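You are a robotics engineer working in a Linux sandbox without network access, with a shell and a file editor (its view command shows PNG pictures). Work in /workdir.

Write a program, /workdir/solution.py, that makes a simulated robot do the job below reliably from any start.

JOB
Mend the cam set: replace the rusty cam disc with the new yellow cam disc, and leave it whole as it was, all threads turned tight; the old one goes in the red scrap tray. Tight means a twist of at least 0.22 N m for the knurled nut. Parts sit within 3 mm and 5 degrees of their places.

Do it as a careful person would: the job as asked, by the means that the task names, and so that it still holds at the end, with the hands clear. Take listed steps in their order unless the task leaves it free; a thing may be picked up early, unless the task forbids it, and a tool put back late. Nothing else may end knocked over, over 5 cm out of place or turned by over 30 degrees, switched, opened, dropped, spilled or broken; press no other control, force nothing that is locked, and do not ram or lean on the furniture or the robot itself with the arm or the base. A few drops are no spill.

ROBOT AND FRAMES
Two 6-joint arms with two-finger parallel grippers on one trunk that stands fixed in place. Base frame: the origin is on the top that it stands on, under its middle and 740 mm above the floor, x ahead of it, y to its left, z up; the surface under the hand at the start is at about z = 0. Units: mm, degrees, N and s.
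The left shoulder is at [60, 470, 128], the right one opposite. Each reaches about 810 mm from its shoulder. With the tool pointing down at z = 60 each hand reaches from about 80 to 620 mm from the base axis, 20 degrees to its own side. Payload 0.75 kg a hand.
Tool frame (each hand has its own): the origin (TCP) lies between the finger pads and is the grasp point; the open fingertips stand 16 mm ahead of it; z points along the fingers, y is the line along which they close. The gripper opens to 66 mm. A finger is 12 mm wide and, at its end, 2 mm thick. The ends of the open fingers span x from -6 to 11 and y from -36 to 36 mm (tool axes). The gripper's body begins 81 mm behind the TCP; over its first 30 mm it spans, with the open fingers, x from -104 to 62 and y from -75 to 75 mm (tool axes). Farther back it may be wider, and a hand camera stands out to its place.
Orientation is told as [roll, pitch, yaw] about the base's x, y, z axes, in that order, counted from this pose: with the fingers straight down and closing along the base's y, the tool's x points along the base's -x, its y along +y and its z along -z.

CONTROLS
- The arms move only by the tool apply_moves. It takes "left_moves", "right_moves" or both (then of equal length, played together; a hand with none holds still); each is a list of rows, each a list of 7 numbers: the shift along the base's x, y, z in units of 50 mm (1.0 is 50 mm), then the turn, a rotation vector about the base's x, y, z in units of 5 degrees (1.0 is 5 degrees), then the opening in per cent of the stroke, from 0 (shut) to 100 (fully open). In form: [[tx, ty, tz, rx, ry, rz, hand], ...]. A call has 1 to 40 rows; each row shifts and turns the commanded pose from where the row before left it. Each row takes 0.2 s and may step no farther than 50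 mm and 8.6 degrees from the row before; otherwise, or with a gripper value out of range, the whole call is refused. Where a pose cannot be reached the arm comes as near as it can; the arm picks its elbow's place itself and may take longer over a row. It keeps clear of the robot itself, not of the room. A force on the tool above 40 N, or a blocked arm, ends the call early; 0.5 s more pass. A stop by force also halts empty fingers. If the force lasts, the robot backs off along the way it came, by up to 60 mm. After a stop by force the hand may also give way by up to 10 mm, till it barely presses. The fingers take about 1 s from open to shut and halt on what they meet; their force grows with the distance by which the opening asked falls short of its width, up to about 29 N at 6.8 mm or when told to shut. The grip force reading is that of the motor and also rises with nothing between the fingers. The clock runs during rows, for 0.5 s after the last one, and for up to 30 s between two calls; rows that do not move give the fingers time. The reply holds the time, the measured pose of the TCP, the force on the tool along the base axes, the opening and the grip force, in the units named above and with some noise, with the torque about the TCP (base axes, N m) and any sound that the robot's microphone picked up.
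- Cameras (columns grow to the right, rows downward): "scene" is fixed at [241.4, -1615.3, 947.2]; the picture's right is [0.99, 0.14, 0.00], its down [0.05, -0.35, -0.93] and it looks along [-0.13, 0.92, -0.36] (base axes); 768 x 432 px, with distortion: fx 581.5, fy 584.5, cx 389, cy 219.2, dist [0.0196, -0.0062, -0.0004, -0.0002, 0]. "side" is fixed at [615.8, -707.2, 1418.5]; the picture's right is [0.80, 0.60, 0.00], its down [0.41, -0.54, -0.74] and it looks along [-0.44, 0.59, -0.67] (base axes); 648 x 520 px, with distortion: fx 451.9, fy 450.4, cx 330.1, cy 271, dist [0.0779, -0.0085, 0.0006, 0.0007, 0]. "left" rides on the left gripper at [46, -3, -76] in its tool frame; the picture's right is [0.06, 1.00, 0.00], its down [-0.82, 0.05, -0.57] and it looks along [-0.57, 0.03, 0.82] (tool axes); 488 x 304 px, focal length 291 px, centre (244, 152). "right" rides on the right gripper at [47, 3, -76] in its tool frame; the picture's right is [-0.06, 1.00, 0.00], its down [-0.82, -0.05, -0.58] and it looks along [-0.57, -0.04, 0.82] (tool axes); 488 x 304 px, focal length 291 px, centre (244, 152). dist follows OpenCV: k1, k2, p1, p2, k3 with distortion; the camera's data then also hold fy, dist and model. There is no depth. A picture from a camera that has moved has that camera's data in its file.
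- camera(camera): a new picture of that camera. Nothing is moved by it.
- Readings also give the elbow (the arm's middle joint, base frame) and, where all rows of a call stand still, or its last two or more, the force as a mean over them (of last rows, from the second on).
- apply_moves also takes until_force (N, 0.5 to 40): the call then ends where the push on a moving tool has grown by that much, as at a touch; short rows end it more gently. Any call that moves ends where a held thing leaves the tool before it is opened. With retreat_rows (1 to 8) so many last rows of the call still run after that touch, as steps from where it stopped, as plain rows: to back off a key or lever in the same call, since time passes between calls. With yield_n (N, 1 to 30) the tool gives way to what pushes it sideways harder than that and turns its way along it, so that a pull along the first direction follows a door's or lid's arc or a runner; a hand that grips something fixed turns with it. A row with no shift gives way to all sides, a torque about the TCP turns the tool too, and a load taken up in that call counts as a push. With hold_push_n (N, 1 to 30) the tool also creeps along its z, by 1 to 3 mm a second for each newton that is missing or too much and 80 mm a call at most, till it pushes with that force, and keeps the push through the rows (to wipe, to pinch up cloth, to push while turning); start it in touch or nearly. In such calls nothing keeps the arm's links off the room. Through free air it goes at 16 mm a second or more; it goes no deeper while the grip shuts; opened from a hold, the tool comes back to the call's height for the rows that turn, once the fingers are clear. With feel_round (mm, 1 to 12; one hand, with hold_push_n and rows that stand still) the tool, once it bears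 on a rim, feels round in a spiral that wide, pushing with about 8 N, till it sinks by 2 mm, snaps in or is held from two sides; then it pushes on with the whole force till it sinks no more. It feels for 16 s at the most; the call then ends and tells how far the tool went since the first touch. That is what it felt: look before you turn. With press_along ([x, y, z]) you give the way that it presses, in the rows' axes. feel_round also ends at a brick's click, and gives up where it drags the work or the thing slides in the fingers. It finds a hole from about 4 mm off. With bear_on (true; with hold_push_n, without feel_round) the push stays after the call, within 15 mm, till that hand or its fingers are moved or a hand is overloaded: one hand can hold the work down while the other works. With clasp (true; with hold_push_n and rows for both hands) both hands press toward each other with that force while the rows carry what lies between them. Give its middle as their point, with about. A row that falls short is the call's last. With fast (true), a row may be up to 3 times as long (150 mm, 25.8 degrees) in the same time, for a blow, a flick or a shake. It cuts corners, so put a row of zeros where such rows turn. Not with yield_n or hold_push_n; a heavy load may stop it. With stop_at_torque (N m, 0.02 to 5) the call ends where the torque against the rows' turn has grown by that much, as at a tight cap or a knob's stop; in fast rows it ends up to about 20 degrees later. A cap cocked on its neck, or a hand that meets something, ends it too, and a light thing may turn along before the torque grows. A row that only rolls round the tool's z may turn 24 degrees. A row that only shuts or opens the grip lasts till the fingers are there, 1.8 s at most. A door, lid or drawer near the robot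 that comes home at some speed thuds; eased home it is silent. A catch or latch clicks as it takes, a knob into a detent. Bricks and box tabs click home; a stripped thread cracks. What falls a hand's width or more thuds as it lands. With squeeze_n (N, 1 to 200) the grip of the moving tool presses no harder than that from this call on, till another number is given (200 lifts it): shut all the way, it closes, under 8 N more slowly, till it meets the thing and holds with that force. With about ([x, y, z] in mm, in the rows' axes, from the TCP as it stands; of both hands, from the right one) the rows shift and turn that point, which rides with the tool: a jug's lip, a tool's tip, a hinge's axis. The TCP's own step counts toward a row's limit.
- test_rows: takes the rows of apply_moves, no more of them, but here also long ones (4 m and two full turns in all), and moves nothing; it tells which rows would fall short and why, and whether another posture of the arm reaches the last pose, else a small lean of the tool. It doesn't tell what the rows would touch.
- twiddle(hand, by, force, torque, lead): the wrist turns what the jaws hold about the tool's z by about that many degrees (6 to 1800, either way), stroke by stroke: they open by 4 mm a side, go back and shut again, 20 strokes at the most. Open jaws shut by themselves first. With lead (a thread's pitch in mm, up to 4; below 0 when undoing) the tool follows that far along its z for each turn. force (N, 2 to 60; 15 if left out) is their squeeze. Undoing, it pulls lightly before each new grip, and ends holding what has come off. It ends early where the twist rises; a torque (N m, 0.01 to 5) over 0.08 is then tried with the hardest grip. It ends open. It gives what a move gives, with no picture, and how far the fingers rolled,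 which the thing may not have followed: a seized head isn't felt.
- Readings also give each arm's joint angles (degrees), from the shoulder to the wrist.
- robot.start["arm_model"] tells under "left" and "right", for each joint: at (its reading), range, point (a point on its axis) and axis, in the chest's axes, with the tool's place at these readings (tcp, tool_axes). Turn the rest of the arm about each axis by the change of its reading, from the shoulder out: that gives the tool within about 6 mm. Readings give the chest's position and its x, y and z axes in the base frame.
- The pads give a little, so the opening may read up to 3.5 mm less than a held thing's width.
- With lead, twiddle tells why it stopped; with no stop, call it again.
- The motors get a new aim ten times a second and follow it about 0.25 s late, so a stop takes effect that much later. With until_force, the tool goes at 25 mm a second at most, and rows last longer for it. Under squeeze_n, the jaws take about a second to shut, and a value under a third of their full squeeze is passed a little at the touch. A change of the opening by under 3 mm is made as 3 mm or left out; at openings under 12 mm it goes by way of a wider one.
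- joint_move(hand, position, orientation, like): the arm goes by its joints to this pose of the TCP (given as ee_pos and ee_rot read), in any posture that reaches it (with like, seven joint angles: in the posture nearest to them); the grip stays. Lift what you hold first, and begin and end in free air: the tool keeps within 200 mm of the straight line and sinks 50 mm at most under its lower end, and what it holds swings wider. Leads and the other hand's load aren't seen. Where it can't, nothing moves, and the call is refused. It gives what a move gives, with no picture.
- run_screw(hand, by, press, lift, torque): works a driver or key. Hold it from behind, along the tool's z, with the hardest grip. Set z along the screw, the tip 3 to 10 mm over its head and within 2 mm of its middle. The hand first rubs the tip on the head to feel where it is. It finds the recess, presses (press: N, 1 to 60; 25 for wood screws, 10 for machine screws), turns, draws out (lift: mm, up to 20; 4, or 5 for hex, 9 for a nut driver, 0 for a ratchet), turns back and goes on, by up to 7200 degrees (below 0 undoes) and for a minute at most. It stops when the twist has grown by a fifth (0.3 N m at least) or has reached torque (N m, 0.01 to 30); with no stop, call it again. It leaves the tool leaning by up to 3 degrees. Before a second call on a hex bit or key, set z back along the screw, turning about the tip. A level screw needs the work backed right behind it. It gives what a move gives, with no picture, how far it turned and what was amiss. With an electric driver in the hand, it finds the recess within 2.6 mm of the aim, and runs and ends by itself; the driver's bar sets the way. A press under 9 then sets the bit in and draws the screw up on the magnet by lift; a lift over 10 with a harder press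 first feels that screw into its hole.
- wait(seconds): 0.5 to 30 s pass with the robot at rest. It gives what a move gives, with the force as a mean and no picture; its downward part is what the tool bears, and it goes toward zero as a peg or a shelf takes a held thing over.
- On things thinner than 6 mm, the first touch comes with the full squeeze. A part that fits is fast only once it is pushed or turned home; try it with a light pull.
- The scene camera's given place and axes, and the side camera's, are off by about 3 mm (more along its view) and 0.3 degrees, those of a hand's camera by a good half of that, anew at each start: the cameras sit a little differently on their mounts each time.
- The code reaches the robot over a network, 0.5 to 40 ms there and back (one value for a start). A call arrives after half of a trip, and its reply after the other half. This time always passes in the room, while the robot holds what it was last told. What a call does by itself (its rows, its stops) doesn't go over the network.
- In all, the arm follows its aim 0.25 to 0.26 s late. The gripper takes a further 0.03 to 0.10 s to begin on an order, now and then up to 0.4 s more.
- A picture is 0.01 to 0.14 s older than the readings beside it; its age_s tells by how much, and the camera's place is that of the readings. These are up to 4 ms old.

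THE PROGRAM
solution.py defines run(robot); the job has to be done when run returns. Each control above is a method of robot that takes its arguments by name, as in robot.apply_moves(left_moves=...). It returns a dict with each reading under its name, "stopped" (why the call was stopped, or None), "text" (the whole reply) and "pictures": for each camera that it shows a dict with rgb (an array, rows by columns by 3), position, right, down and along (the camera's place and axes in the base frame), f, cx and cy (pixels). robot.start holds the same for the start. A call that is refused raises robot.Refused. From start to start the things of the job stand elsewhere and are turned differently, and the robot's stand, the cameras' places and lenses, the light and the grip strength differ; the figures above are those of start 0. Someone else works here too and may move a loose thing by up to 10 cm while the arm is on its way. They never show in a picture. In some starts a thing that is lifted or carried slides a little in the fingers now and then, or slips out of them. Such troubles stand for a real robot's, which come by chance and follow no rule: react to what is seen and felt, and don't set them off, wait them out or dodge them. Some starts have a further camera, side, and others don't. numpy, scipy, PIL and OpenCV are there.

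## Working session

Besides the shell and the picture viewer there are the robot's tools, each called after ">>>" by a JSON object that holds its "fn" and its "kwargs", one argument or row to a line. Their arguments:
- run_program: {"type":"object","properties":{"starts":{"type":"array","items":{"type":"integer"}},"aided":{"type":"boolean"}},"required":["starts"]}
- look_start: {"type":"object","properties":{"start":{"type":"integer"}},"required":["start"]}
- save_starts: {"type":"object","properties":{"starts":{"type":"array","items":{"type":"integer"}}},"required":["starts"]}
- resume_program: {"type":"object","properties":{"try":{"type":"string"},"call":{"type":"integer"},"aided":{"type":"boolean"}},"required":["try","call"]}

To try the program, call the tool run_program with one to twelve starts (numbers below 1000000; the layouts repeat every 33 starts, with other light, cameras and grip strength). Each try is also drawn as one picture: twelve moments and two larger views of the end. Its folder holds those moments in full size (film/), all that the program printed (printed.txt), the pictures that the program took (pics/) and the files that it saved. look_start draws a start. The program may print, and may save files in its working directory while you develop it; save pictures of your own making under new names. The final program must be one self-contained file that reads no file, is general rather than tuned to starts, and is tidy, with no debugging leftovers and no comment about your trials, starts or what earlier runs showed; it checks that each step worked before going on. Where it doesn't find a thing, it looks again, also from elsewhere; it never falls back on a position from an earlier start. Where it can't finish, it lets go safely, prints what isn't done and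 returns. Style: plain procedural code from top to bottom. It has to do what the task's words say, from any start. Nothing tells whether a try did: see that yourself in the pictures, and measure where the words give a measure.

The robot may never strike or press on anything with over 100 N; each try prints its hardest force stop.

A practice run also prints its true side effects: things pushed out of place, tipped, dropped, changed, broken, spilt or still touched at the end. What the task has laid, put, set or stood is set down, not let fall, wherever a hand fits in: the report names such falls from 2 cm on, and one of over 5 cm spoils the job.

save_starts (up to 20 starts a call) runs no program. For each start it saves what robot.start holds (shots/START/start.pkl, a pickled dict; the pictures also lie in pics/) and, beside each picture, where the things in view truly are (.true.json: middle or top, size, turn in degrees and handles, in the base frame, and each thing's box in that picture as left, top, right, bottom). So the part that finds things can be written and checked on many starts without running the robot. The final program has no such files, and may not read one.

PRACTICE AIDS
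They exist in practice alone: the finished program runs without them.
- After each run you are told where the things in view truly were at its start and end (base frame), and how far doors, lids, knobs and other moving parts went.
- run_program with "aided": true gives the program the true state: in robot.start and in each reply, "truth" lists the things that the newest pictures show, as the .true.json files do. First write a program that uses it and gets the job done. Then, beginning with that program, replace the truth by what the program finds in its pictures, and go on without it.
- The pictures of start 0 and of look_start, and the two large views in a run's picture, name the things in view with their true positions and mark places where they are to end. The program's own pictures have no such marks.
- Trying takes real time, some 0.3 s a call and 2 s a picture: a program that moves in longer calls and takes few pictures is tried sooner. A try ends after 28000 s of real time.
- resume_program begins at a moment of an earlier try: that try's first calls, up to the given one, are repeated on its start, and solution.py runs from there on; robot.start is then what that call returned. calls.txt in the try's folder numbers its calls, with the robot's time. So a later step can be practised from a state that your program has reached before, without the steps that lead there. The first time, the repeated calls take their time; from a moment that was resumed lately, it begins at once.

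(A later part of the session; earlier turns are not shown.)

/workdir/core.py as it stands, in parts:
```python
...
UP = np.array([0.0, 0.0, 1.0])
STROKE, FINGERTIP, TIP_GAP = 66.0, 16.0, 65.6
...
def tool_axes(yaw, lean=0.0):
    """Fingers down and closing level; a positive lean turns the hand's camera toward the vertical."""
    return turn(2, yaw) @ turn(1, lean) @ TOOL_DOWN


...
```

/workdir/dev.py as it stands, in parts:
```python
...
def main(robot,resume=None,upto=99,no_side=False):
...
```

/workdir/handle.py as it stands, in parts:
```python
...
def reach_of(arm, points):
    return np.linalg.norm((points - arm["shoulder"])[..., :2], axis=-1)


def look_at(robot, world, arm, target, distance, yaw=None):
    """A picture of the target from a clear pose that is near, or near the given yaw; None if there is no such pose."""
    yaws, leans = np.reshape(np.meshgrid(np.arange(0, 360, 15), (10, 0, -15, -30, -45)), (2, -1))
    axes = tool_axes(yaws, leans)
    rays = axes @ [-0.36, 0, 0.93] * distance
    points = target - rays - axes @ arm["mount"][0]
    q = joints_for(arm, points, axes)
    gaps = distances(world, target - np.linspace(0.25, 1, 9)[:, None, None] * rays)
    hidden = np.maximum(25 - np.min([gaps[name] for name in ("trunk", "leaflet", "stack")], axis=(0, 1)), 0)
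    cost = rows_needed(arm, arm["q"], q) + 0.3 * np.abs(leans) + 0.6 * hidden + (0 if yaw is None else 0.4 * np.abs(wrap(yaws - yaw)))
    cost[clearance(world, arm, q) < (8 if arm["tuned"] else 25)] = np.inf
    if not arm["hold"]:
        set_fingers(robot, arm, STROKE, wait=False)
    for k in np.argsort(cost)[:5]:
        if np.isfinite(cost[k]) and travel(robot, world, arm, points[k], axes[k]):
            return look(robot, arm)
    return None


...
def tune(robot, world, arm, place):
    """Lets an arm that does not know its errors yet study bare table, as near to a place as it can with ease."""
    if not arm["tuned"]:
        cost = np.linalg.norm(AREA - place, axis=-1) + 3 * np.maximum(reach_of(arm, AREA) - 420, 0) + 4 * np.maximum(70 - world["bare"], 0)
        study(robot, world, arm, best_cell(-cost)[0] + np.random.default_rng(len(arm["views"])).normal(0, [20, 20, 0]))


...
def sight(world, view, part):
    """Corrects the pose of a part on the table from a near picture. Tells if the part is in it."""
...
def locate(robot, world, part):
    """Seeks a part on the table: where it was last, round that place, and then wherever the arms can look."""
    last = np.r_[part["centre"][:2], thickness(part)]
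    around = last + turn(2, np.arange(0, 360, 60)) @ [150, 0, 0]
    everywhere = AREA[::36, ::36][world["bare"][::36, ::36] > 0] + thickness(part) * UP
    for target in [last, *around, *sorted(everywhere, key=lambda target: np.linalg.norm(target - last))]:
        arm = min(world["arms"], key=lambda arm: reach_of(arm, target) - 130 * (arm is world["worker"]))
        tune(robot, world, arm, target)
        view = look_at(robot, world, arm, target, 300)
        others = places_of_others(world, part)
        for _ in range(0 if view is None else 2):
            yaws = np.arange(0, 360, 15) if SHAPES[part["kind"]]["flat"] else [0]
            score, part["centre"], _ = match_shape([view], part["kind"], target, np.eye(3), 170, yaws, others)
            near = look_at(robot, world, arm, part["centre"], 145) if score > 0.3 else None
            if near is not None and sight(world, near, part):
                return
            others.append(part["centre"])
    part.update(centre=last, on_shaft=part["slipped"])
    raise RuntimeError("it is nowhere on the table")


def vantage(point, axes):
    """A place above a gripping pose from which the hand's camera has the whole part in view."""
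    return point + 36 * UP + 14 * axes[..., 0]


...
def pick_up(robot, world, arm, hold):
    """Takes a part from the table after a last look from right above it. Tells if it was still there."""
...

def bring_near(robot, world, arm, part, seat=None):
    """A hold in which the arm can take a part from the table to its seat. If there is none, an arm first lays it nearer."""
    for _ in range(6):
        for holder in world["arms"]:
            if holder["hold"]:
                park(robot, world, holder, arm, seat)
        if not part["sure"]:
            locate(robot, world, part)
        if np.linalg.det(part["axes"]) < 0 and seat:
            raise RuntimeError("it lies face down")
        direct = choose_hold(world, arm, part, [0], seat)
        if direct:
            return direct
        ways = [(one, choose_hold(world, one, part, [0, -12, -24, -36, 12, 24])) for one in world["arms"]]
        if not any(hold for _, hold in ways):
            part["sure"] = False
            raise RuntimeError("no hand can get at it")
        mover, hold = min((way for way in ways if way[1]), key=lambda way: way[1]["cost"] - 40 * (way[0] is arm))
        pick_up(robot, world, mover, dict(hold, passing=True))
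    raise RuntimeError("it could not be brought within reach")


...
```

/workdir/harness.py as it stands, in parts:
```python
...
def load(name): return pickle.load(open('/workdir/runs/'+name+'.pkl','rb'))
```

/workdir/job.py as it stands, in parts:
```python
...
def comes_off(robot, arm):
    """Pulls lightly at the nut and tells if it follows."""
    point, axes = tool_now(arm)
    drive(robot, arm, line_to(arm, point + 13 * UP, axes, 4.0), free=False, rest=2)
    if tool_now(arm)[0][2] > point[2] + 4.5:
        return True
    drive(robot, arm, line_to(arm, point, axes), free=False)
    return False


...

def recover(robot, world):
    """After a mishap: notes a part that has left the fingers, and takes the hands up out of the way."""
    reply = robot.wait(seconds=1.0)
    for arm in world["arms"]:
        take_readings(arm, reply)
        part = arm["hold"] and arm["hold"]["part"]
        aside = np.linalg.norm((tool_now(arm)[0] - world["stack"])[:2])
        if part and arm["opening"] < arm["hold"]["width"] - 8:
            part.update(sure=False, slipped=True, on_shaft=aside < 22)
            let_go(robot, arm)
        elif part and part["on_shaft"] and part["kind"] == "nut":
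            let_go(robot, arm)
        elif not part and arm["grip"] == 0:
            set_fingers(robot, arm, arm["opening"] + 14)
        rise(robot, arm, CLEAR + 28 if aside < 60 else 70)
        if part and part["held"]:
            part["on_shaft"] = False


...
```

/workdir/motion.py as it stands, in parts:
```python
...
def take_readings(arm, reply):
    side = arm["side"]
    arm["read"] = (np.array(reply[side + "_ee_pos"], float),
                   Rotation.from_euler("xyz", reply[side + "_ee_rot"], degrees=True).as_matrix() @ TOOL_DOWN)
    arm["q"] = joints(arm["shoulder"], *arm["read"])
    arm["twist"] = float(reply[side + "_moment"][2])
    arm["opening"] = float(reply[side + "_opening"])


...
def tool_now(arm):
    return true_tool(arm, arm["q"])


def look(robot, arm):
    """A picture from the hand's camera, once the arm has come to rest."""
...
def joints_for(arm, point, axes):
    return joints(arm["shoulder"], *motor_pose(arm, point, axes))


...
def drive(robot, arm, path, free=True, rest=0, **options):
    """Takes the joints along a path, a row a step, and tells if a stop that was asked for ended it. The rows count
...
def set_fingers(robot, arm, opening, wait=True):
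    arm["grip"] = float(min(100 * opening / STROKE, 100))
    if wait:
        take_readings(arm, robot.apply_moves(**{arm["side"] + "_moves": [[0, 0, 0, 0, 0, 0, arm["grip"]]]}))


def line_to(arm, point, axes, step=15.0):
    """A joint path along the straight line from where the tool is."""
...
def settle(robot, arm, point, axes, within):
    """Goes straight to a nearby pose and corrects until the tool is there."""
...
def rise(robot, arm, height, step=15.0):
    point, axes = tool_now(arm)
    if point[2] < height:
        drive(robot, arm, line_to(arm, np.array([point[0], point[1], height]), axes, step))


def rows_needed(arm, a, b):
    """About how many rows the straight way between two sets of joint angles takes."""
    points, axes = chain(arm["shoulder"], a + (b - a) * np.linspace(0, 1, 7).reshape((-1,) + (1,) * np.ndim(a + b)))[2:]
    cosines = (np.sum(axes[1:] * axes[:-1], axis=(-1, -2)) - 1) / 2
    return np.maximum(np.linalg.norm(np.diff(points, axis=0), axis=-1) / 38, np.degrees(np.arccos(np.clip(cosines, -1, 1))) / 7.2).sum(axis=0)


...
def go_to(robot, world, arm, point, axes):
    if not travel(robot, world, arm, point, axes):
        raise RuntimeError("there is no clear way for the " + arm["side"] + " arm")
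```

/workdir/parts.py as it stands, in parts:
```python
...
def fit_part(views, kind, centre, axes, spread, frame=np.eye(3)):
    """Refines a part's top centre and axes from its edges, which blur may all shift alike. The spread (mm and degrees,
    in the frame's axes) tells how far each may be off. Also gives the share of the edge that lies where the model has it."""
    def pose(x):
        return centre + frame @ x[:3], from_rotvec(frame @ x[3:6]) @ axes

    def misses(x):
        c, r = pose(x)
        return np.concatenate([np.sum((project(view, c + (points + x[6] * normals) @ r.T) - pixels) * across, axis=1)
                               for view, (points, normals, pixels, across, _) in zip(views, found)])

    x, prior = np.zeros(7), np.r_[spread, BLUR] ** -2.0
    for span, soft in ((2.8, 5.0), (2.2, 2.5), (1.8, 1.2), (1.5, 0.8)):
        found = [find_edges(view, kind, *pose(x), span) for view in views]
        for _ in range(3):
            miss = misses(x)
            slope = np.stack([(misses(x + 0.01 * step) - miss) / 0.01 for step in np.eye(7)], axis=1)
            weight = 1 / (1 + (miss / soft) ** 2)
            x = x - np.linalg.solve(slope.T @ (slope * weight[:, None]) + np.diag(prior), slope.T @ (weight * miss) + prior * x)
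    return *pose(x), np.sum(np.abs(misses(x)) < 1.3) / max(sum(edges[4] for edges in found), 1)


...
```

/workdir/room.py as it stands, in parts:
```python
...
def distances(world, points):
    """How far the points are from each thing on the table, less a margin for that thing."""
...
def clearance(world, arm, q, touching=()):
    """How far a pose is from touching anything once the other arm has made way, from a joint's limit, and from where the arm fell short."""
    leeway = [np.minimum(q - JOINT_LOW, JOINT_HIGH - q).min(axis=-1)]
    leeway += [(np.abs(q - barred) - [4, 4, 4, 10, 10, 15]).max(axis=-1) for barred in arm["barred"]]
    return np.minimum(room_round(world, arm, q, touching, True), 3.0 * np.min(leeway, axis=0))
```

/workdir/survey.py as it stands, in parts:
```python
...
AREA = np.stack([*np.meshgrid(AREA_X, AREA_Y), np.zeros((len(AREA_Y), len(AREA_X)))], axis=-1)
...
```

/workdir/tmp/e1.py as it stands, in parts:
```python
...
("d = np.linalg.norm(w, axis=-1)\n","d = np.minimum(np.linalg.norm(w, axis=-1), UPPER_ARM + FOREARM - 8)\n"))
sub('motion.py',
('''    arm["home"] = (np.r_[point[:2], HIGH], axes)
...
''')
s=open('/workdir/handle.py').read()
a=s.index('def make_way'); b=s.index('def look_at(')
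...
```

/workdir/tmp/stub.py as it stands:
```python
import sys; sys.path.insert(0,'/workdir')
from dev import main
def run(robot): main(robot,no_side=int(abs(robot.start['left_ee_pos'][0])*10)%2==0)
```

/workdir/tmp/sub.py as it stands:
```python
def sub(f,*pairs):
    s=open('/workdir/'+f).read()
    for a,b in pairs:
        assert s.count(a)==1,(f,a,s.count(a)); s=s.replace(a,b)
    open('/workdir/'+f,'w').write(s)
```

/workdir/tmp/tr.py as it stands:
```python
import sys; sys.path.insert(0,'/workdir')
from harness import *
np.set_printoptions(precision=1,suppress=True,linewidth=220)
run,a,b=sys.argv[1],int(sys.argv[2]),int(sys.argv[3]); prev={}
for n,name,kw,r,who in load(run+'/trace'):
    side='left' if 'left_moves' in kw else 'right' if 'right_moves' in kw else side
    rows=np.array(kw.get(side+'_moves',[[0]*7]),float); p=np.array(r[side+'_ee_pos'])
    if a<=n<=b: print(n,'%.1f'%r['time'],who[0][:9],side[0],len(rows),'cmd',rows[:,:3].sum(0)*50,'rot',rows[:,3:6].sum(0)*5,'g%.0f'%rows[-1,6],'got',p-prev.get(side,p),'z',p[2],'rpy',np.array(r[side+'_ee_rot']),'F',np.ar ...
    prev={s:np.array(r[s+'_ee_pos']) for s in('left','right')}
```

```bash
cd /workdir; python - <<'E'
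import glob,os,sys; sys.path.insert(0,'/workdir')
from harness import *
np.set_printoptions(precision=1,suppress=True,linewidth=220)
for f in sorted(glob.glob('runs/033_start*/trace.pkl')):
    run=f.split('/')[1]; T=load(run+'/trace'); print(run,end=': ')
    for i,(n,name,kw,r,who) in enumerate(T[:-4]):
        side='left' if 'left_moves' in kw else 'right'
        if who[0]=='comes_off' and T[i-1][4][0]!='comes_off':
            z=[T[j][3][side+'_ee_pos'][2] for j in (i-2,i-1,i)]
            print(n,who[1],'stroke dz %.1f F %.1f | pull cmd %.1f dz %.1f F %.1f'%(z[1]-z[0],T[i-1][3][side+'_contact_force'][2],np.array(kw[side+'_moves'])[:,2].sum()*50,z[2]-z[1],r[side+'_contact_force'][2]),end=' ;; ')
    print()
E
grep -n -A22 "put on the green" runs/033_start187/log.txt | cut -c1-200; python tmp/tr.py 033_start186 0 999 | grep -A14 -m2 comes_off | tail -15 | cut -c1-220
```

```text
033_start168: 84 unscrew stroke dz 0.5 F -1.0 | pull cmd 17.4 dz 11.7 F -3.8 ;; 322 screw_on stroke dz -1.0 F -4.5 | pull cmd 20.1 dz 4.6 F -22.9 ;; 337 screw_on stroke dz -1.5 F 5.1 | pull cmd 20.3 dz 4.0 F -20.2 ;; 
033_start173: 84 unscrew stroke dz 0.5 F 1.9 | pull cmd 18.0 dz 11.2 F -4.1 ;; 320 screw_on stroke dz -1.3 F -0.3 | pull cmd 20.5 dz 4.4 F -21.2 ;; 
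033_start179: 99 unscrew stroke dz 0.4 F 2.0 | pull cmd 19.8 dz 10.3 F -4.2 ;; 349 screw_on stroke dz -1.0 F 0.7 | pull cmd 23.0 dz 2.3 F -23.6 ;; 
033_start181: 106 unscrew stroke dz 0.5 F 0.4 | pull cmd 19.1 dz 12.0 F -4.8 ;; 354 screw_on stroke dz -0.9 F -0.8 | pull cmd 22.3 dz 2.8 F -20.5 ;; 
033_start186: 90 unscrew stroke dz 0.3 F -1.9 | pull cmd 19.1 dz 6.2 F -3.6 ;; 328 screw_on stroke dz -1.0 F -3.5 | pull cmd 22.9 dz 4.6 F -16.7 ;; 344 screw_on stroke dz -1.6 F 0.0 | pull cmd 22.2 dz 2.6 F -15.8 ;; 
033_start187: 82 unscrew stroke dz 0.7 F 0.4 | pull cmd 19.3 dz 12.7 F -4.0 ;; 
033_start190: 99 unscrew stroke dz 0.6 F -0.2 | pull cmd 17.6 dz 8.4 F -4.2 ;; 364 screw_on stroke dz -1.2 F -1.5 | pull cmd 21.5 dz 2.9 F -20.7 ;; 
033_start191: 105 unscrew stroke dz 0.5 F 0.4 | pull cmd 19.4 dz 11.3 F -3.6 ;; 380 screw_on stroke dz -1.2 F -4.0 | pull cmd 23.2 dz 2.9 F -19.8 ;; 
033_start193: 87 unscrew stroke dz 0.7 F 0.2 | pull cmd 16.8 dz 9.9 F -4.4 ;; 332 screw_on stroke dz -1.1 F -4.9 | pull cmd 20.6 dz 1.0 F -19.9 ;; 
033_start197: 85 unscrew stroke dz 0.8 F -0.4 | pull cmd 18.1 dz 11.8 F -4.1 ;; 319 screw_on stroke dz -1.2 F -2.8 | pull cmd 20.3 dz 1.8 F -21.1 ;; 
77:== 12 put on the green cam disc call 216 t=301.0
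78-    spot_part #26 green r14 None
79-    spot_part #26 green r29 None
80-    match_shape #27 green 0.53 [ 388.22 -192.76    8.  ] yaw 120
81-    spot_part #28 green r29 d=[-0.03 -0.41  0.01] yaw=-3.3 tilt=0.0 q=0.98
82-green cam disc: no hand can get at it
83-    match_shape #29 green 0.85 [ 386.7  -191.67    8.  ] yaw 120
84-    spot_part #30 green r29 d=[ 1.56 -1.38  0.01] yaw=0.4 tilt=0.0 q=0.99
85-green cam disc: no hand can get at it
86-    match_shape #31 green 0.84 [ 388.26 -193.05    8.  ] yaw 120
87-    spot_part #32 green r29 d=[-0.09  0.09  0.01] yaw=0.0 tilt=0.0 q=0.99
88-green cam disc: no hand can get at it
89-    match_shape #33 green 0.85 [ 388.17 -191.46    8.  ] yaw 120
90-    spot_part #34 green r29 d=[ 0.06 -1.35  0.01] yaw=0.1 tilt=0.0 q=1.00
91-green cam disc: no hand can get at it
92-    match_shape #35 green 0.85 [ 386.73 -192.81    8.  ] yaw 120
93-    spot_part #36 green r29 d=[ 1.43 -0.08  0.01] yaw=-0.0 tilt=0.0 q=0.96
94-green cam disc: no hand can get at it
95-    match_shape #37 green 0.83 [ 386.66 -191.4     8.  ] yaw 120
96-    spot_part #38 green r29 d=[ 1.67 -1.76  0.01] yaw=-0.5 tilt=0.0 q=0.99
97-green cam disc: no hand can get at it
98-    match_shape #39 green 0.84 [ 388.34 -193.16    8.  ] yaw 120
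99-    spot_part #40 green r29 d=[-0.01  0.15  0.01] yaw=0.8 tilt=0.0 q=0.98
328 443.7 comes_off r 6 cmd [ 1.8  0.2 22.9] rot [ 1.2 -0.4  0.4] g0 got [ 0.6 -1.2  4.6] z 130.3 rpy [  4.6  -1.  -68.8] F [ -0.6  -1.7 -16.7] op 32.6 33.1  LIM
329 444.4 rise r 1 cmd [ 0.6 -1.4  3.9] rot [-0.6 -0.1  0.1] g0 got [ 0.6 -0.7  2.9] z 133.2 rpy [  4.6  -1.3 -68.9] F [ -0.6  -3.3 -19.5] op 32.9 33.3  LIM
330 446.0 recover r 1 cmd [0. 0. 0.] rot [0. 0. 0.] g0 got [ 0.  -0.4  0.7] z 133.9 rpy [  4.5  -1.4 -68.9] F [  0.3  -1.8 -20.5] op 32.6 33.3  
331 446.9 rise r 2 cmd [ 0.7 -1.4 18.6] rot [-0.1 -0.1 -0.3] g0 got [ 0.9  1.2 27.3] z 161.2 rpy [  4.9  -1.2 -69.3] F [-0.1  0.3 -3. ] op 0.0 26.6 S LIM
332 455.5 follow r 40 cmd [ -2.8   1.  -16.7] rot [-23.9 -11.7 284.4] g0 got [ -2.3  -0.3 -18.3] z 142.9 rpy [   1.6    4.2 -144.3] F [0.2 3.3 0.4] op 0.0 25.6  LIM
333 456.4 follow r 2 cmd [-0.1  0.1 -0.8] rot [-1.1 -0.7 14.2] g0 got [-0.4 -0.1 -1. ] z 141.9 rpy [   2.6    3.6 -130.1] F [0.6 3.2 0. ] op 0.0 26.0  LIM
334 457.5 look r 1 cmd [0. 0. 0.] rot [0. 0. 0.] g0 got [ 0.  -0.1  0. ] z 141.9 rpy [   2.6    3.6 -130. ] F [1.9 3.2 0.6] op 0.0 25.9  
336 459.1 recover r 1 cmd [0. 0. 0.] rot [0. 0. 0.] g0 got [0. 0. 0.] z 141.9 rpy [   2.6    3.6 -130. ] F [1.  4.2 0.2] op 0.0 26.5  
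337 460.4 set_finge r 1 cmd [0. 0. 0.] rot [0. 0. 0.] g70 got [-0.4 -0.4  0. ] z 141.9 rpy [   2.6    3.4 -129.8] F [-0.3  2.6 -0.9] op 46.4 0.2  LIM
338 461.2 rise r 1 cmd [ 0.3 -0.8 18.4] rot [ 1.   0.1 -0.2] g70 got [-0.1 -2.1 11.3] z 153.2 rpy [   2.7    3.3 -129.6] F [ 0.4  0.  -2.7] op 46.4 0.0  LIM
339 461.9 follow r 1 cmd [ -0.6   1.5 -16.1] rot [-1.3 -0.2  0.3] g70 got [ 1.3  3.  -0.6] z 152.6 rpy [   2.4    4.2 -129.5] F [1.2 0.  1.1] op 46.4 0.0  LIM
340 463.1 settle r 3 cmd [ -0.6  -0.7 -27.7] rot [-0.8  0.3  0.3] g70 got [ -0.6  -0.5 -28.1] z 124.5 rpy [   2.7    3.7 -129.2] F [-0.3  1.7  2.3] op 46.4 0.0  LIM
341 464.0 settle r 2 cmd [ 0.8  2.3 10.9] rot [1.2 0.1 0.1] g70 got [ 0.  -0.5  2.6] z 127.1 rpy [   2.8    3.4 -129.2] F [ 0.2 -3.5 -2.2] op 46.4 0.0  LIM
342 465.0 set_finge r 1 cmd [0. 0. 0.] rot [0. 0. 0.] g0 got [-0.9  0.6  0.2] z 127.3 rpy [   2.7    3.5 -129.1] F [ 0.8 -3.   0. ] op 32.6 32.6  LIM
343 468.7 turn_abou r 14 cmd [ 0.  -2.1 -5.5] rot [  23.7   15.  -298.9] g0 got [ 1.8 -0.3 -1.6] z 125.7 rpy [  5.2  -0.4 -68.7] F [ 0.3 -2.8  0. ] op 32.6 33.0  LIMTraceback (most recent call last):
  File "/workdir/tmp/tr.py", line 8, in <module>
    if a<=n<=b: print(n,'%.1f'%r['time'],who[0][:9],side[0],len(rows),'cmd',rows[:,:3].sum(0)*50,'rot',rows[:,3:6].sum(0)*5,'g%.0f'%rows[-1,6],'got',p-prev.get(side,p),'z',p[2],'rpy',np.array(r[side+'_ee_rot']),'F',np.array(r[side+'_contact_force']),'op',r[side+'_opening'],r[side+'_grip_force'],'S' if r['stopped'] else '', 'LIM' if 'joints allow' in r['text'] else '')
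                ~~~~~^^^^^^^^^^^^^^^^^^^^^^^^^^^^^^^^^^^^^^^^^^^^^^^^^^^^^^^^^^^^^^^^^^^^^^^^^^^^^^^^^^^^^^^^^^^^^^^^^^^^^^^^^^^^^^^^^^^^^^^^^^^^^^^^^^^^^^^^^^^^^^^^^^^^^^^^^^^^^^^^^^^^^^^^^^^^^^^^^^^^^^^^^^^^^^^^^^^^^^^^^^^^^^^^^^^^^^^^^^^^^^^^^^^^^^^^^^^^^^^^^^^^^^^^^^^^^^^^^^^^^^^^^^^^^^^^^^^^^^^^^^^^^^^^^^^^^^^^^^^^^^^^^^^^^^^^^^^^^^^^^^^^^^^^^^^^^^^^^^^^^^^^^^^^^
BrokenPipeError: [Errno 32] Broken pipe
```

```bash
cd /workdir && python - <<'E'
import sys; sys.path.insert(0,'tmp')
from sub import sub
sub('motion.py',
('''    arm["twist"] = float''','''    arm["pull"] = -float(reply[side + "_contact_force"][2])
    arm["twist"] = float'''))
sub('job.py',
('''    if tool_now(arm)[0][2] > point[2] + 4.5:''','''    if tool_now(arm)[0][2] - point[2] > max(0.55 * arm["pull"], 2.5):'''),
('''        try:
            recover(robot, world)
        except (RuntimeError, robot.Refused) as trouble:
            print(f"while backing off: {trouble}")
''','''        for _ in range(3):
            try:
                recover(robot, world)
                break
            except (RuntimeError, robot.Refused) as trouble:
                print(f"while backing off: {trouble}")
'''))
sub('handle.py',
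('''def look_at(''','''def arm_for(world, place):
    return min(world["arms"], key=lambda arm: reach_of(arm, place) - 130 * (arm is world["worker"]))


def look_at('''),
('''        arm = min(world["arms"], key=lambda arm: reach_of(arm, target) - 130 * (arm is world["worker"]))
''','''        arm = arm_for(world, target)
'''),
('''def bring_near(''','''def drag_free(robot, world, part):
    """Draws a part that no hand can grip into the open, with the shut fingertips in its bore."""
    arm, part["sure"] = arm_for(world, part["centre"]), False
    tune(robot, world, arm, part["centre"])
    ring = np.abs(np.linalg.norm(AREA - part["centre"], axis=-1) - 50) < 3
    shifts = (AREA[ring] - part["centre"]) * [1, 1, 0]
    gaps = distances(world, part["centre"] + np.linspace(0.2, 1, 5)[:, None, None] * shifts)
    room = np.min([gap for name, gap in gaps.items() if name != part["name"]], axis=0).clip(0, 70).mean(axis=0)
    shift = shifts[np.argmax(room + 0.3 * np.minimum(world["bare"][ring], 40) - 0.1 * np.abs(reach_of(arm, AREA[ring]) - 375))]
    yaws, leans = np.reshape(np.meshgrid(np.arange(0, 360, 15), (0, -15, -30, 15)), (2, -1))
    tools = tool_axes(yaws, leans)
    offsets = -5 * UP - tools @ [2.5, 0, FINGERTIP]
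    points = part["centre"] + offsets
    q = np.array([joints_for(arm, places, tools) for places in (vantage(points, tools), points, points + shift)])
    room = np.minimum(clearance(world, arm, q[0]), clearance(world, arm, q[1:], ["table", "guard", *gaps]).min(axis=0))
    k = np.argmin(rows_needed(arm, arm["q"], q[0]) + np.abs(leans) + 5 * np.maximum(15 - room, 0) + 1000 * (room < 0))
    if room[k] < 0:
        raise RuntimeError("no hand can get at it")
    set_fingers(robot, arm, STROKE, wait=False)
    go_to(robot, world, arm, vantage(points[k], tools[k]), tools[k])
    if sight(world, look(robot, arm), part):
        point, part["sure"] = part["centre"] + offsets[k], False
        set_fingers(robot, arm, 0)
        settle(robot, arm, point + 13 * UP, tools[k], 1.4)
        settle(robot, arm, point, tools[k], 1.0)
        for share in (0.35, 0.7, 1):
            drive(robot, arm, line_to(arm, point + share * shift, tools[k], 7.0))
        part["centre"] = part["centre"] + shift
        rise(robot, arm, 60)


def bring_near('''),
('''        if not any(hold for _, hold in ways):
            part["sure"] = False
            raise RuntimeError("no hand can get at it")
        mover, hold = min((way for way in ways if way[1]), key=lambda way: way[1]["cost"] - 40 * (way[0] is arm))
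        pick_up(robot, world, mover, dict(hold, passing=True))
''','''        if any(hold for _, hold in ways):
            mover, hold = min((way for way in ways if way[1]), key=lambda way: way[1]["cost"] - 40 * (way[0] is arm))
            pick_up(robot, world, mover, dict(hold, passing=True))
        else:
            drag_free(robot, world, part)
'''))
E
cat > solution.py <<'E'
import sys; sys.path.insert(0,'/workdir')
from dev import main
def run(robot): main(robot,resume=('033_start187',12))
E
```

```text
(no output)
```

>>> {"fn": "resume_program", "kwargs": {
  "try": "033_start187",
  "call": 216
}}

```text
start 187: the program ran to its end; ended at 627 s after 240 calls; force stops 0; side effects: none; picture: runs/034_start187/film.png
truly, at the start (base frame, mm): blue cam disc middle [125.0, -75.0, 34.0], turned 85.0 degrees; green cam disc middle [131.0, -71.0, 70.0], turned 85.0 degrees; red cam disc middle [135.0, -68.0, 88.0], turned 85.0 degrees; thrust collar middle [131.0, -71.0, 96.0], turned 85.0 degrees; knurled nut middle [131.0, -71.0, 107.0], turned 85.0 degrees; rusty cam disc middle [131.0, -64.0, 52.0], turned 85.0 degrees; scrap top [146.0, 199.0, 4.0], turned 85.0 degrees; red scrap tray middle [146.0, 199.0, 15.0], turned 85.0 degrees
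truly, at the end (base frame, mm): blue cam disc middle [125.0, -75.0, 34.0], turned 85.0 degrees; yellow cam disc middle [131.0, -64.0, 52.0], turned 85.0 degrees; green cam disc middle [130.0, -70.0, 70.0], turned 85.0 degrees; red cam disc middle [135.0, -68.0, 88.0], turned 85.0 degrees; thrust collar middle [131.0, -71.0, 96.0], turned 85.0 degrees; knurled nut middle [131.0, -71.0, 107.0], turned -130.0 degrees; rusty cam disc middle [139.0, 192.0, 8.0], turned 175.0 degrees; scrap top [146.0, 199.0, 4.0], turned 85.0 degrees; red scrap tray middle [146.0, 199.0, 15.0], turned 85.0 degrees
== END ok True False calls 456 t 626.9 pics 30 real 633
```

```bash
cd /workdir && head -24 runs/034_start187/log.txt | cut -c1-180; python tmp/tr.py 034_start187 226 242 | cut -c1-210
```

```text
== 12 put on the green cam disc call 216 t=0
    spot_part #0 green r14 None
    spot_part #0 green r29 None
    match_shape #1 green 0.51 [ 388.22 -192.76    8.  ] yaw 120
    spot_part #2 green r29 d=[-0.03 -0.46  0.01] yaw=-3.4 tilt=0.0 q=0.99
    spot_part #3 green r29 d=[-0.11 -0.03  0.01] yaw=0.3 tilt=0.0 q=0.99
    match_shape #4 green 0.85 [ 413.39 -153.03    8.  ] yaw 120
    spot_part #5 green r29 d=[ 0.43 -0.42  0.01] yaw=-2.3 tilt=0.0 q=0.99
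    spot_part #6 green r14 d=[-0.38 -0.14  0.02] yaw=0.6 tilt=0.0 q=0.97
    shut_on True w=43.8 op=43.0 d=[-0.02  0.12  0.53]
    spot_part #7 green r10 d=[-0.77 -0.84  1.02] yaw=-0.1 tilt=1.0 q=0.96
    feel_down f=9 h=-0.4 xy=[-0.78  0.33]
    fit_part green [135.02 -75.63  73.73] yaw 84.1 q=1.00
== 13 put on the upper spacer call 268 t=355.2
    spot_part #9 spacer r14 d=[-0.11 -0.12  0.  ] yaw=-0.0 tilt=0.0 q=0.88
    shut_on True w=32.4 op=30.8 d=[ 0.05 -0.78 -1.03]
    spot_part #10 spacer r10 d=[-0.81 -0.44  1.25] yaw=-0.0 tilt=1.2 q=0.91
    feel_down f=9 h=16.9 xy=[ 0.09 -1.05]
    feel_down f=9 h=-0.1 xy=[ 0.2  -0.84]
== 14 put on the red cam disc call 288 t=378.2
    spot_part #11 red r14 d=[ 0.28 -0.01  0.01] yaw=-0.0 tilt=0.0 q=0.99
    shut_on True w=49.7 op=48.3 d=[-0.12  0.38 -0.84]
    spot_part #12 red r10 d=[ 0.6 -0.9  1.5] yaw=-0.6 tilt=1.0 q=1.00
    feel_down f=9 h=8.7 xy=[ 0.15 -1.28]
226 310.9 follow r 1 cmd [ -2.6  -5.3 -16.4] rot [-0.1 -0.   0.2] g100 got [ -1.9  -5.7 -15.2] z 55.2 rpy [ 1.5 -4.4 90.1] F [-0.5  0.9  2.4] op 65.8 0.2  LIM
227 311.9 look r 1 cmd [0. 0. 0.] rot [0. 0. 0.] g0 got [-0.1 -0.1 -0.5] z 54.7 rpy [ 1.5 -4.4 90.1] F [0.1 1.3 2. ] op 65.8 0.1  
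229 313.6 set_finge r 1 cmd [0. 0. 0.] rot [0. 0. 0.] g0 got [-0.6 -0.4 -2.4] z 52.3 rpy [ 1.6 -4.4 90.1] F [1.1 1.3 1.2] op 0.0 24.4  LIM
230 314.7 settle r 3 cmd [  1.4  19.5 -19.1] rot [ 0.4 -0.6 -0.1] g0 got [  0.8  12.8 -21.8] z 30.5 rpy [ 1.5 -4.3 90. ] F [-3.2 -5.   0.7] op 0.0 24.5  LIM
231 315.7 settle r 2 cmd [0.3 1.6 6.2] rot [0.9 0.1 0.3] g0 got [0.1 2.  1.2] z 31.7 rpy [ 1.6 -4.7 89.9] F [-1.9 -1.7 -1.2] op 0.0 24.3  LIM
232 316.6 settle r 2 cmd [ -3.1  -1.7 -19.9] rot [-1.1  1.5  0.2] g0 got [ -0.9   1.  -11.4] z 20.3 rpy [ 2.5 -4.5 90. ] F [-0.5 -1.2  1.5] op 0.0 24.4  LIM
233 317.6 settle r 2 cmd [-0.7 -1.8  2.2] rot [ 0.  -0.4 -0.3] g0 got [-1.2 -1.  -2.2] z 18.1 rpy [ 2.6 -4.4 90. ] F [2.9 2.4 0.6] op 0.0 23.8  LIM
234 318.5 settle r 2 cmd [3.3 1.8 7.4] rot [ 0.6 -1.1 -0. ] g0 got [ 1.6 -0.6  1.2] z 19.3 rpy [ 2.1 -4.3 90. ] F [ 3.3  2.5 -1.8] op 0.0 24.2  LIM
235 319.6 drag_free r 3 cmd [ 6.9 16.5 -7.9] rot [-0.9  0.2  0.3] g0 got [ 8.  15.4  1.1] z 20.4 rpy [ 1.7 -3.9 90.1] F [-4.5 -5.   3.8] op 0.0 24.2  LIM
236 320.8 drag_free r 3 cmd [ 9.4 16.6  0.6] rot [ 0.4 -0.   0. ] g0 got [10.9 15.7 -0.7] z 19.7 rpy [ 1.5 -4.4 90.2] F [-5.3 -6.2  4.6] op 0.0 24.3  LIM
237 321.9 drag_free r 3 cmd [ 6.9 13.5  0.5] rot [-0.   0.1  0.3] g0 got [ 6.9 12.4  0. ] z 19.7 rpy [ 1.7 -4.4 90.4] F [-3.5 -5.4  2.8] op 0.0 24.0  LIM
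238 323.1 rise r 3 cmd [ 1.6 -0.8 53.1] rot [ 1.2 -1.   0.4] g0 got [-1.2  1.3 39.8] z 59.5 rpy [ 1.9 -4.5 90.9] F [-0.2  1.1 -2.7] op 0.0 23.9  LIM
239 324.6 follow r 5 cmd [-16.5 -68.  148.9] rot [  0.1   1.4 -13.7] g100 got [-13.2 -61.3 153. ] z 212.5 rpy [ 2.6 -4.3 78. ] F [ 0.1  0.4 -2.2] op 66.1 0.1  LIM
240 325.7 look r 1 cmd [0. 0. 0.] rot [0. 0. 0.] g0 got [-0.3 -0.2  0. ] z 212.5 rpy [ 2.7 -4.2 78. ] F [-0.5  1.  -2.9] op 66.1 0.1  
242 327.4 follow r 5 cmd [  10.3   51.7 -158.2] rot [ -1.8   3.2 -16.6] g100 got [  13.1   46.5 -144.3] z 68.2 rpy [ 3.8 -2.9 60.7] F [0.2 0.5 2.2] op 66.1 0.1  LIM
```

```bash
cd /workdir && cp tmp/stub.py solution.py; mkdir -p bak/v3; cp {core,parts,room,motion,survey,handle,job}.py bak/v3/
```

```text
(no output)
```

>>> {"fn": "run_program", "kwargs": {
  "starts": [210,224,225,227,199,200,202,203,205,207,208,211]
}}

```text
start 210: the program ran to its end; ended at 658 s after 449 calls; force stops 0; side effects: none; picture: runs/035_start210/film.png
truly, at the start (base frame, mm): blue cam disc middle [348.0, -73.0, 34.0], turned 136.0 degrees; yellow cam disc middle [461.0, -14.0, 4.0], turned 160.0 degrees; green cam disc middle [348.0, -65.0, 70.0], turned 136.0 degrees; red cam disc middle [349.0, -60.0, 88.0], turned 136.0 degrees; thrust collar middle [348.0, -65.0, 96.0], turned 136.0 degrees; knurled nut middle [348.0, -65.0, 107.0], turned 136.0 degrees; rusty cam disc middle [344.0, -60.0, 52.0], turned 136.0 degrees; scrap top [146.0, 114.0, 4.0], turned 136.0 degrees; leaflet middle [223.0, -229.0, 133.0], turned 136.0 degrees; red scrap tray middle [146.0, 114.0, 15.0], turned 136.0 degrees
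truly, at the end (base frame, mm): blue cam disc middle [348.0, -73.0, 34.0], turned 136.0 degrees; yellow cam disc middle [344.0, -61.0, 52.0], turned 139.0 degrees; green cam disc middle [349.0, -65.0, 70.0], turned 138.0 degrees; red cam disc middle [349.0, -60.0, 88.0], turned 137.0 degrees; thrust collar middle [348.0, -65.0, 96.0], turned 136.0 degrees; knurled nut middle [348.0, -65.0, 107.0], turned 3.0 degrees; rusty cam disc middle [140.0, 104.0, 8.0], turned -144.0 degrees; scrap top [146.0, 114.0, 4.0], turned 136.0 degrees; leaflet middle [223.0, -229.0, 133.0], turned 136.0 degrees
== END ok True False calls 449 t 657.8 pics 54 real 1342

start 224: the simulator could not run this start; take another

start 225: the program ran to its end; ended at 552 s after 457 calls; force stops 0; side effects: none; picture: runs/035_start225/film.png
truly, at the start (base frame, mm): blue cam disc middle [326.0, 78.0, 34.0], turned -94.0 degrees; yellow cam disc middle [470.0, 64.0, 4.0], turned 108.0 degrees; green cam disc middle [320.0, 73.0, 70.0], turned -94.0 degrees; red cam disc middle [316.0, 70.0, 88.0], turned -94.0 degrees; thrust collar middle [320.0, 73.0, 96.0], turned -94.0 degrees; knurled nut middle [320.0, 73.0, 107.0], turned -94.0 degrees; rusty cam disc middle [319.0, 66.0, 52.0], turned -94.0 degrees; scrap top [310.0, -197.0, 4.0], turned -94.0 degrees; red scrap tray middle [310.0, -197.0, 15.0], turned -94.0 degrees; leaflet middle [684.0, 49.0, 133.0], turned -94.0 degrees
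truly, at the end (base frame, mm): blue cam disc middle [326.0, 78.0, 34.0], turned -94.0 degrees; yellow cam disc middle [319.0, 67.0, 52.0], turned -94.0 degrees; green cam disc middle [320.0, 73.0, 70.0], turned -94.0 degrees; red cam disc middle [315.0, 70.0, 88.0], turned -93.0 degrees; thrust collar middle [320.0, 73.0, 96.0], turned -93.0 degrees; knurled nut middle [346.0, 209.0, 7.0], turned 175.0 degrees; rusty cam disc middle [330.0, 308.0, 4.0], turned -91.0 degrees; scrap top [310.0, -197.0, 4.0], turned -94.0 degrees; red scrap tray middle [310.0, -197.0, 15.0], turned -94.0 degrees
knurled nut: it sits badly in the hand
knurled nut: it sits badly in the hand
knurled nut: it sits badly in the hand
knurled nut: it sits badly in the hand
knurled nut: it sits badly in the hand
knurled nut: it sits badly in the hand
knurled nut: it sits badly in the hand
== END ok False False calls 457 t 552.1 pics 59 real 1109

start 227: the simulator could not run this start; take another

start 199: the program ran to its end; ended at 612 s after 461 calls; force stops 0; side effects: none; picture: runs/035_start199/film.png
truly, at the start (base frame, mm): blue cam disc middle [144.0, -120.0, 34.0], turned 91.0 degrees; yellow cam disc middle [153.0, -249.0, 4.0], turned 37.0 degrees; green cam disc middle [150.0, -115.0, 70.0], turned 91.0 degrees; red cam disc middle [154.0, -112.0, 88.0], turned 91.0 degrees; thrust collar middle [150.0, -115.0, 96.0], turned 91.0 degrees; knurled nut middle [150.0, -115.0, 107.0], turned 91.0 degrees; rusty cam disc middle [149.0, -108.0, 52.0], turned 91.0 degrees; scrap top [136.0, 155.0, 4.0], turned 91.0 degrees
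truly, at the end (base frame, mm): blue cam disc middle [144.0, -120.0, 34.0], turned 91.0 degrees; yellow cam disc middle [149.0, -108.0, 52.0], turned 92.0 degrees; green cam disc middle [150.0, -115.0, 70.0], turned 88.0 degrees; red cam disc middle [153.0, -112.0, 88.0], turned 90.0 degrees; thrust collar middle [150.0, -115.0, 96.0], turned 89.0 degrees; knurled nut middle [150.0, -115.0, 107.0], turned 40.0 degrees; rusty cam disc middle [133.0, 155.0, 8.0], turned -175.0 degrees; scrap top [136.0, 155.0, 4.0], turned 91.0 degrees
red cam disc: stopped in row 8 (right hand): the held thing left the tool; the commanded pose is now the measured one
rusty cam disc: stopped in row 5 (left hand): the held thing left the tool; the commanded pose is now the measured one
== END ok True True calls 461 t 612.1 pics 55 real 1252

start 200: the program ran to its end; ended at 609 s after 444 calls; force stops 0; side effects: none; picture: runs/035_start200/film.png
truly, at the start (base frame, mm): blue cam disc middle [112.0, -72.0, 34.0], turned 97.0 degrees; cam spacer middle [117.0, -66.0, 43.0], turned 97.0 degrees; yellow cam disc middle [31.0, -139.0, 4.0], turned 73.0 degrees; cam spacer middle [117.0, -66.0, 61.0], turned 97.0 degrees; green cam disc middle [117.0, -66.0, 70.0], turned 97.0 degrees; red cam disc middle [120.0, -63.0, 88.0], turned 97.0 degrees; thrust collar middle [117.0, -66.0, 96.0], turned 97.0 degrees; knurled nut middle [117.0, -66.0, 107.0], turned 97.0 degrees; rusty cam disc middle [116.0, -59.0, 52.0], turned 97.0 degrees; scrap top [75.0, 201.0, 4.0], turned 97.0 degrees
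truly, at the end (base frame, mm): blue cam disc middle [112.0, -72.0, 34.0], turned 97.0 degrees; cam spacer middle [116.0, -66.0, 43.0], turned 97.0 degrees; yellow cam disc middle [116.0, -60.0, 52.0], turned 99.0 degrees; cam spacer middle [117.0, -66.0, 61.0], turned 97.0 degrees; green cam disc middle [116.0, -66.0, 70.0], turned 99.0 degrees; red cam disc middle [120.0, -63.0, 88.0], turned 98.0 degrees; thrust collar middle [117.0, -66.0, 96.0], turned 96.0 degrees; knurled nut middle [117.0, -66.0, 107.0], turned 6.0 degrees; rusty cam disc middle [70.0, 195.0, 8.0], turned -174.0 degrees; scrap top [75.0, 201.0, 4.0], turned 97.0 degrees
yellow cam disc: it sits badly in the hand
== END ok True False calls 444 t 608.6 pics 55 real 1246

start 202: the program ran to its end; ended at 661 s after 497 calls; force stops 0; side effects: none; picture: runs/035_start202/film.png
truly, at the start (base frame, mm): blue cam disc middle [102.0, -131.0, 34.0], turned 92.0 degrees; yellow cam disc middle [112.0, -281.0, 4.0], turned 40.0 degrees; green cam disc middle [107.0, -125.0, 70.0], turned 92.0 degrees; red cam disc middle [111.0, -122.0, 88.0], turned 92.0 degrees; thrust collar middle [107.0, -125.0, 96.0], turned 92.0 degrees; knurled nut middle [107.0, -125.0, 107.0], turned 92.0 degrees; rusty cam disc middle [107.0, -119.0, 52.0], turned 92.0 degrees; scrap top [89.0, 144.0, 4.0], turned 92.0 degrees
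truly, at the end (base frame, mm): blue cam disc middle [102.0, -131.0, 34.0], turned 92.0 degrees; yellow cam disc middle [107.0, -119.0, 52.0], turned 92.0 degrees; green cam disc middle [107.0, -126.0, 70.0], turned 92.0 degrees; red cam disc middle [111.0, -123.0, 88.0], turned 92.0 degrees; thrust collar middle [107.0, -126.0, 96.0], turned 90.0 degrees; knurled nut middle [107.0, -125.0, 107.0], turned -45.0 degrees; rusty cam disc middle [83.0, 138.0, 8.0], turned -179.0 degrees; scrap top [89.0, 144.0, 4.0], turned 92.0 degrees
upper spacer: stopped in row 1 (right hand): the held thing left the tool; the commanded pose is now the measured one
lower spacer: it does not go down to its seat
== END ok True True calls 497 t 660.8 pics 55 real 1376

start 203: the program ran to its end; ended at 581 s after 419 calls; force stops 0; side effects: none; picture: runs/035_start203/film.png
truly, at the start (base frame, mm): blue cam disc middle [117.0, -55.0, 34.0], turned 89.0 degrees; yellow cam disc middle [160.0, -192.0, 4.0], turned 148.0 degrees; green cam disc middle [122.0, -50.0, 70.0], turned 89.0 degrees; red cam disc middle [127.0, -47.0, 88.0], turned 89.0 degrees; thrust collar middle [122.0, -50.0, 96.0], turned 89.0 degrees; knurled nut middle [122.0, -50.0, 107.0], turned 89.0 degrees; rusty cam disc middle [123.0, -43.0, 52.0], turned 89.0 degrees; scrap top [116.0, 220.0, 4.0], turned 89.0 degrees; red scrap tray middle [116.0, 220.0, 15.0], turned 89.0 degrees
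truly, at the end (base frame, mm): blue cam disc middle [117.0, -55.0, 34.0], turned 89.0 degrees; yellow cam disc middle [123.0, -44.0, 52.0], turned 89.0 degrees; green cam disc middle [123.0, -50.0, 70.0], turned 88.0 degrees; red cam disc middle [127.0, -47.0, 88.0], turned 88.0 degrees; thrust collar middle [122.0, -50.0, 96.0], turned 90.0 degrees; knurled nut middle [122.0, -50.0, 107.0], turned 90.0 degrees; rusty cam disc middle [107.0, 209.0, 8.0], turned -180.0 degrees; scrap top [116.0, 220.0, 4.0], turned 89.0 degrees; red scrap tray middle [116.0, 220.0, 15.0], turned 89.0 degrees
== END ok True True calls 419 t 580.9 pics 49 real 1172

start 205: the program ran to its end; ended at 609 s after 443 calls; force stops 0; side effects: none; picture: runs/035_start205/film.png
truly, at the start (base frame, mm): blue cam disc middle [91.0, -113.0, 34.0], turned 86.0 degrees; cam spacer middle [97.0, -108.0, 43.0], turned 86.0 degrees; yellow cam disc middle [9.0, -267.0, 4.0], turned 123.0 degrees; green cam disc middle [97.0, -108.0, 70.0], turned 86.0 degrees; red cam disc middle [101.0, -106.0, 88.0], turned 86.0 degrees; thrust collar middle [97.0, -108.0, 96.0], turned 86.0 degrees; knurled nut middle [97.0, -108.0, 107.0], turned 86.0 degrees; rusty cam disc middle [98.0, -102.0, 52.0], turned 86.0 degrees; scrap top [105.0, 162.0, 4.0], turned 86.0 degrees
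truly, at the end (base frame, mm): blue cam disc middle [91.0, -113.0, 34.0], turned 86.0 degrees; cam spacer middle [97.0, -108.0, 43.0], turned 86.0 degrees; yellow cam disc middle [98.0, -102.0, 52.0], turned 86.0 degrees; green cam disc middle [97.0, -109.0, 70.0], turned 85.0 degrees; red cam disc middle [101.0, -106.0, 88.0], turned 85.0 degrees; thrust collar middle [97.0, -109.0, 96.0], turned 86.0 degrees; knurled nut middle [97.0, -108.0, 107.0], turned -95.0 degrees; rusty cam disc middle [97.0, 156.0, 8.0], turned 175.0 degrees; scrap top [105.0, 162.0, 4.0], turned 86.0 degrees
== END ok True False calls 443 t 609.4 pics 49 real 1255

start 207: the program ran to its end; ended at 638 s after 472 calls; force stops 0; side effects: none; picture: runs/035_start207/film.png
truly, at the start (base frame, mm): blue cam disc middle [61.0, -117.0, 34.0], turned 86.0 degrees; yellow cam disc middle [2.0, -267.0, 4.0], turned 169.0 degrees; green cam disc middle [67.0, -112.0, 70.0], turned 86.0 degrees; red cam disc middle [71.0, -109.0, 88.0], turned 86.0 degrees; thrust collar middle [67.0, -112.0, 96.0], turned 86.0 degrees; knurled nut middle [67.0, -112.0, 107.0], turned 86.0 degrees; rusty cam disc middle [68.0, -105.0, 52.0], turned 86.0 degrees; scrap top [75.0, 158.0, 4.0], turned 86.0 degrees
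truly, at the end (base frame, mm): blue cam disc middle [61.0, -117.0, 34.0], turned 86.0 degrees; yellow cam disc middle [68.0, -105.0, 52.0], turned 87.0 degrees; green cam disc middle [67.0, -112.0, 70.0], turned 87.0 degrees; red cam disc middle [71.0, -109.0, 88.0], turned 86.0 degrees; thrust collar middle [67.0, -112.0, 96.0], turned 86.0 degrees; knurled nut middle [67.0, -112.0, 107.0], turned -133.0 degrees; rusty cam disc middle [68.0, 151.0, 8.0], turned -180.0 degrees; scrap top [75.0, 158.0, 4.0], turned 86.0 degrees
== END ok True False calls 472 t 638.5 pics 49 real 1296

start 208: the program ran to its end; ended at 588 s after 416 calls; force stops 0; side effects: none; picture: runs/035_start208/film.png
truly, at the start (base frame, mm): blue cam disc middle [94.0, -87.0, 34.0], turned 94.0 degrees; yellow cam disc middle [195.0, 5.0, 4.0], turned 136.0 degrees; green cam disc middle [99.0, -81.0, 70.0], turned 94.0 degrees; red cam disc middle [103.0, -78.0, 88.0], turned 94.0 degrees; knurled nut middle [99.0, -81.0, 107.0], turned 94.0 degrees; rusty cam disc middle [99.0, -75.0, 52.0], turned 94.0 degrees; scrap top [72.0, 188.0, 4.0], turned 94.0 degrees; red scrap tray middle [72.0, 188.0, 15.0], turned 94.0 degrees
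truly, at the end (base frame, mm): blue cam disc middle [94.0, -87.0, 34.0], turned 94.0 degrees; yellow cam disc middle [99.0, -74.0, 52.0], turned 96.0 degrees; green cam disc middle [99.0, -81.0, 70.0], turned 96.0 degrees; red cam disc middle [103.0, -78.0, 88.0], turned 95.0 degrees; thrust collar middle [99.0, -81.0, 96.0], turned 92.0 degrees; knurled nut middle [99.0, -81.0, 107.0], turned 45.0 degrees; rusty cam disc middle [61.0, 182.0, 8.0], turned -180.0 degrees; scrap top [72.0, 188.0, 4.0], turned 94.0 degrees
== END ok True False calls 416 t 588.2 pics 49 real 1166

start 211: the program ran to its end; ended at 624 s after 461 calls; force stops 0; side effects: none; picture: runs/035_start211/film.png
truly, at the start (base frame, mm): blue cam disc middle [136.0, 2.0, 34.0], turned 52.0 degrees; cam spacer middle [144.0, 3.0, 43.0], turned 52.0 degrees; yellow cam disc middle [206.0, -116.0, 4.0], turned -47.0 degrees; cam spacer middle [144.0, 3.0, 61.0], turned 52.0 degrees; green cam disc middle [144.0, 3.0, 70.0], turned 52.0 degrees; red cam disc middle [149.0, 3.0, 88.0], turned 52.0 degrees; thrust collar middle [144.0, 3.0, 96.0], turned 52.0 degrees; knurled nut middle [144.0, 3.0, 107.0], turned 52.0 degrees; rusty cam disc middle [148.0, 8.0, 52.0], turned 52.0 degrees; scrap top [302.0, 222.0, 4.0], turned 52.0 degrees; red scrap tray middle [302.0, 222.0, 15.0], turned 52.0 degrees
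truly, at the end (base frame, mm): blue cam disc middle [136.0, 2.0, 34.0], turned 52.0 degrees; cam spacer middle [144.0, 3.0, 43.0], turned 52.0 degrees; yellow cam disc middle [148.0, 8.0, 52.0], turned 54.0 degrees; cam spacer middle [144.0, 3.0, 61.0], turned 52.0 degrees; green cam disc middle [144.0, 3.0, 70.0], turned 52.0 degrees; red cam disc middle [149.0, 2.0, 88.0], turned 52.0 degrees; thrust collar middle [144.0, 3.0, 96.0], turned 51.0 degrees; knurled nut middle [144.0, 3.0, 107.0], turned -157.0 degrees; rusty cam disc middle [311.0, 216.0, 8.0], turned -41.0 degrees; scrap top [302.0, 221.0, 4.0], turned 52.0 degrees; red scrap tray middle [302.0, 221.0, 15.0], turned 52.0 degrees
upper spacer: stopped in row 5 (right hand): the held thing left the tool; the commanded pose is now the measured one
== END ok True False calls 461 t 624.1 pics 49 real 1273
```

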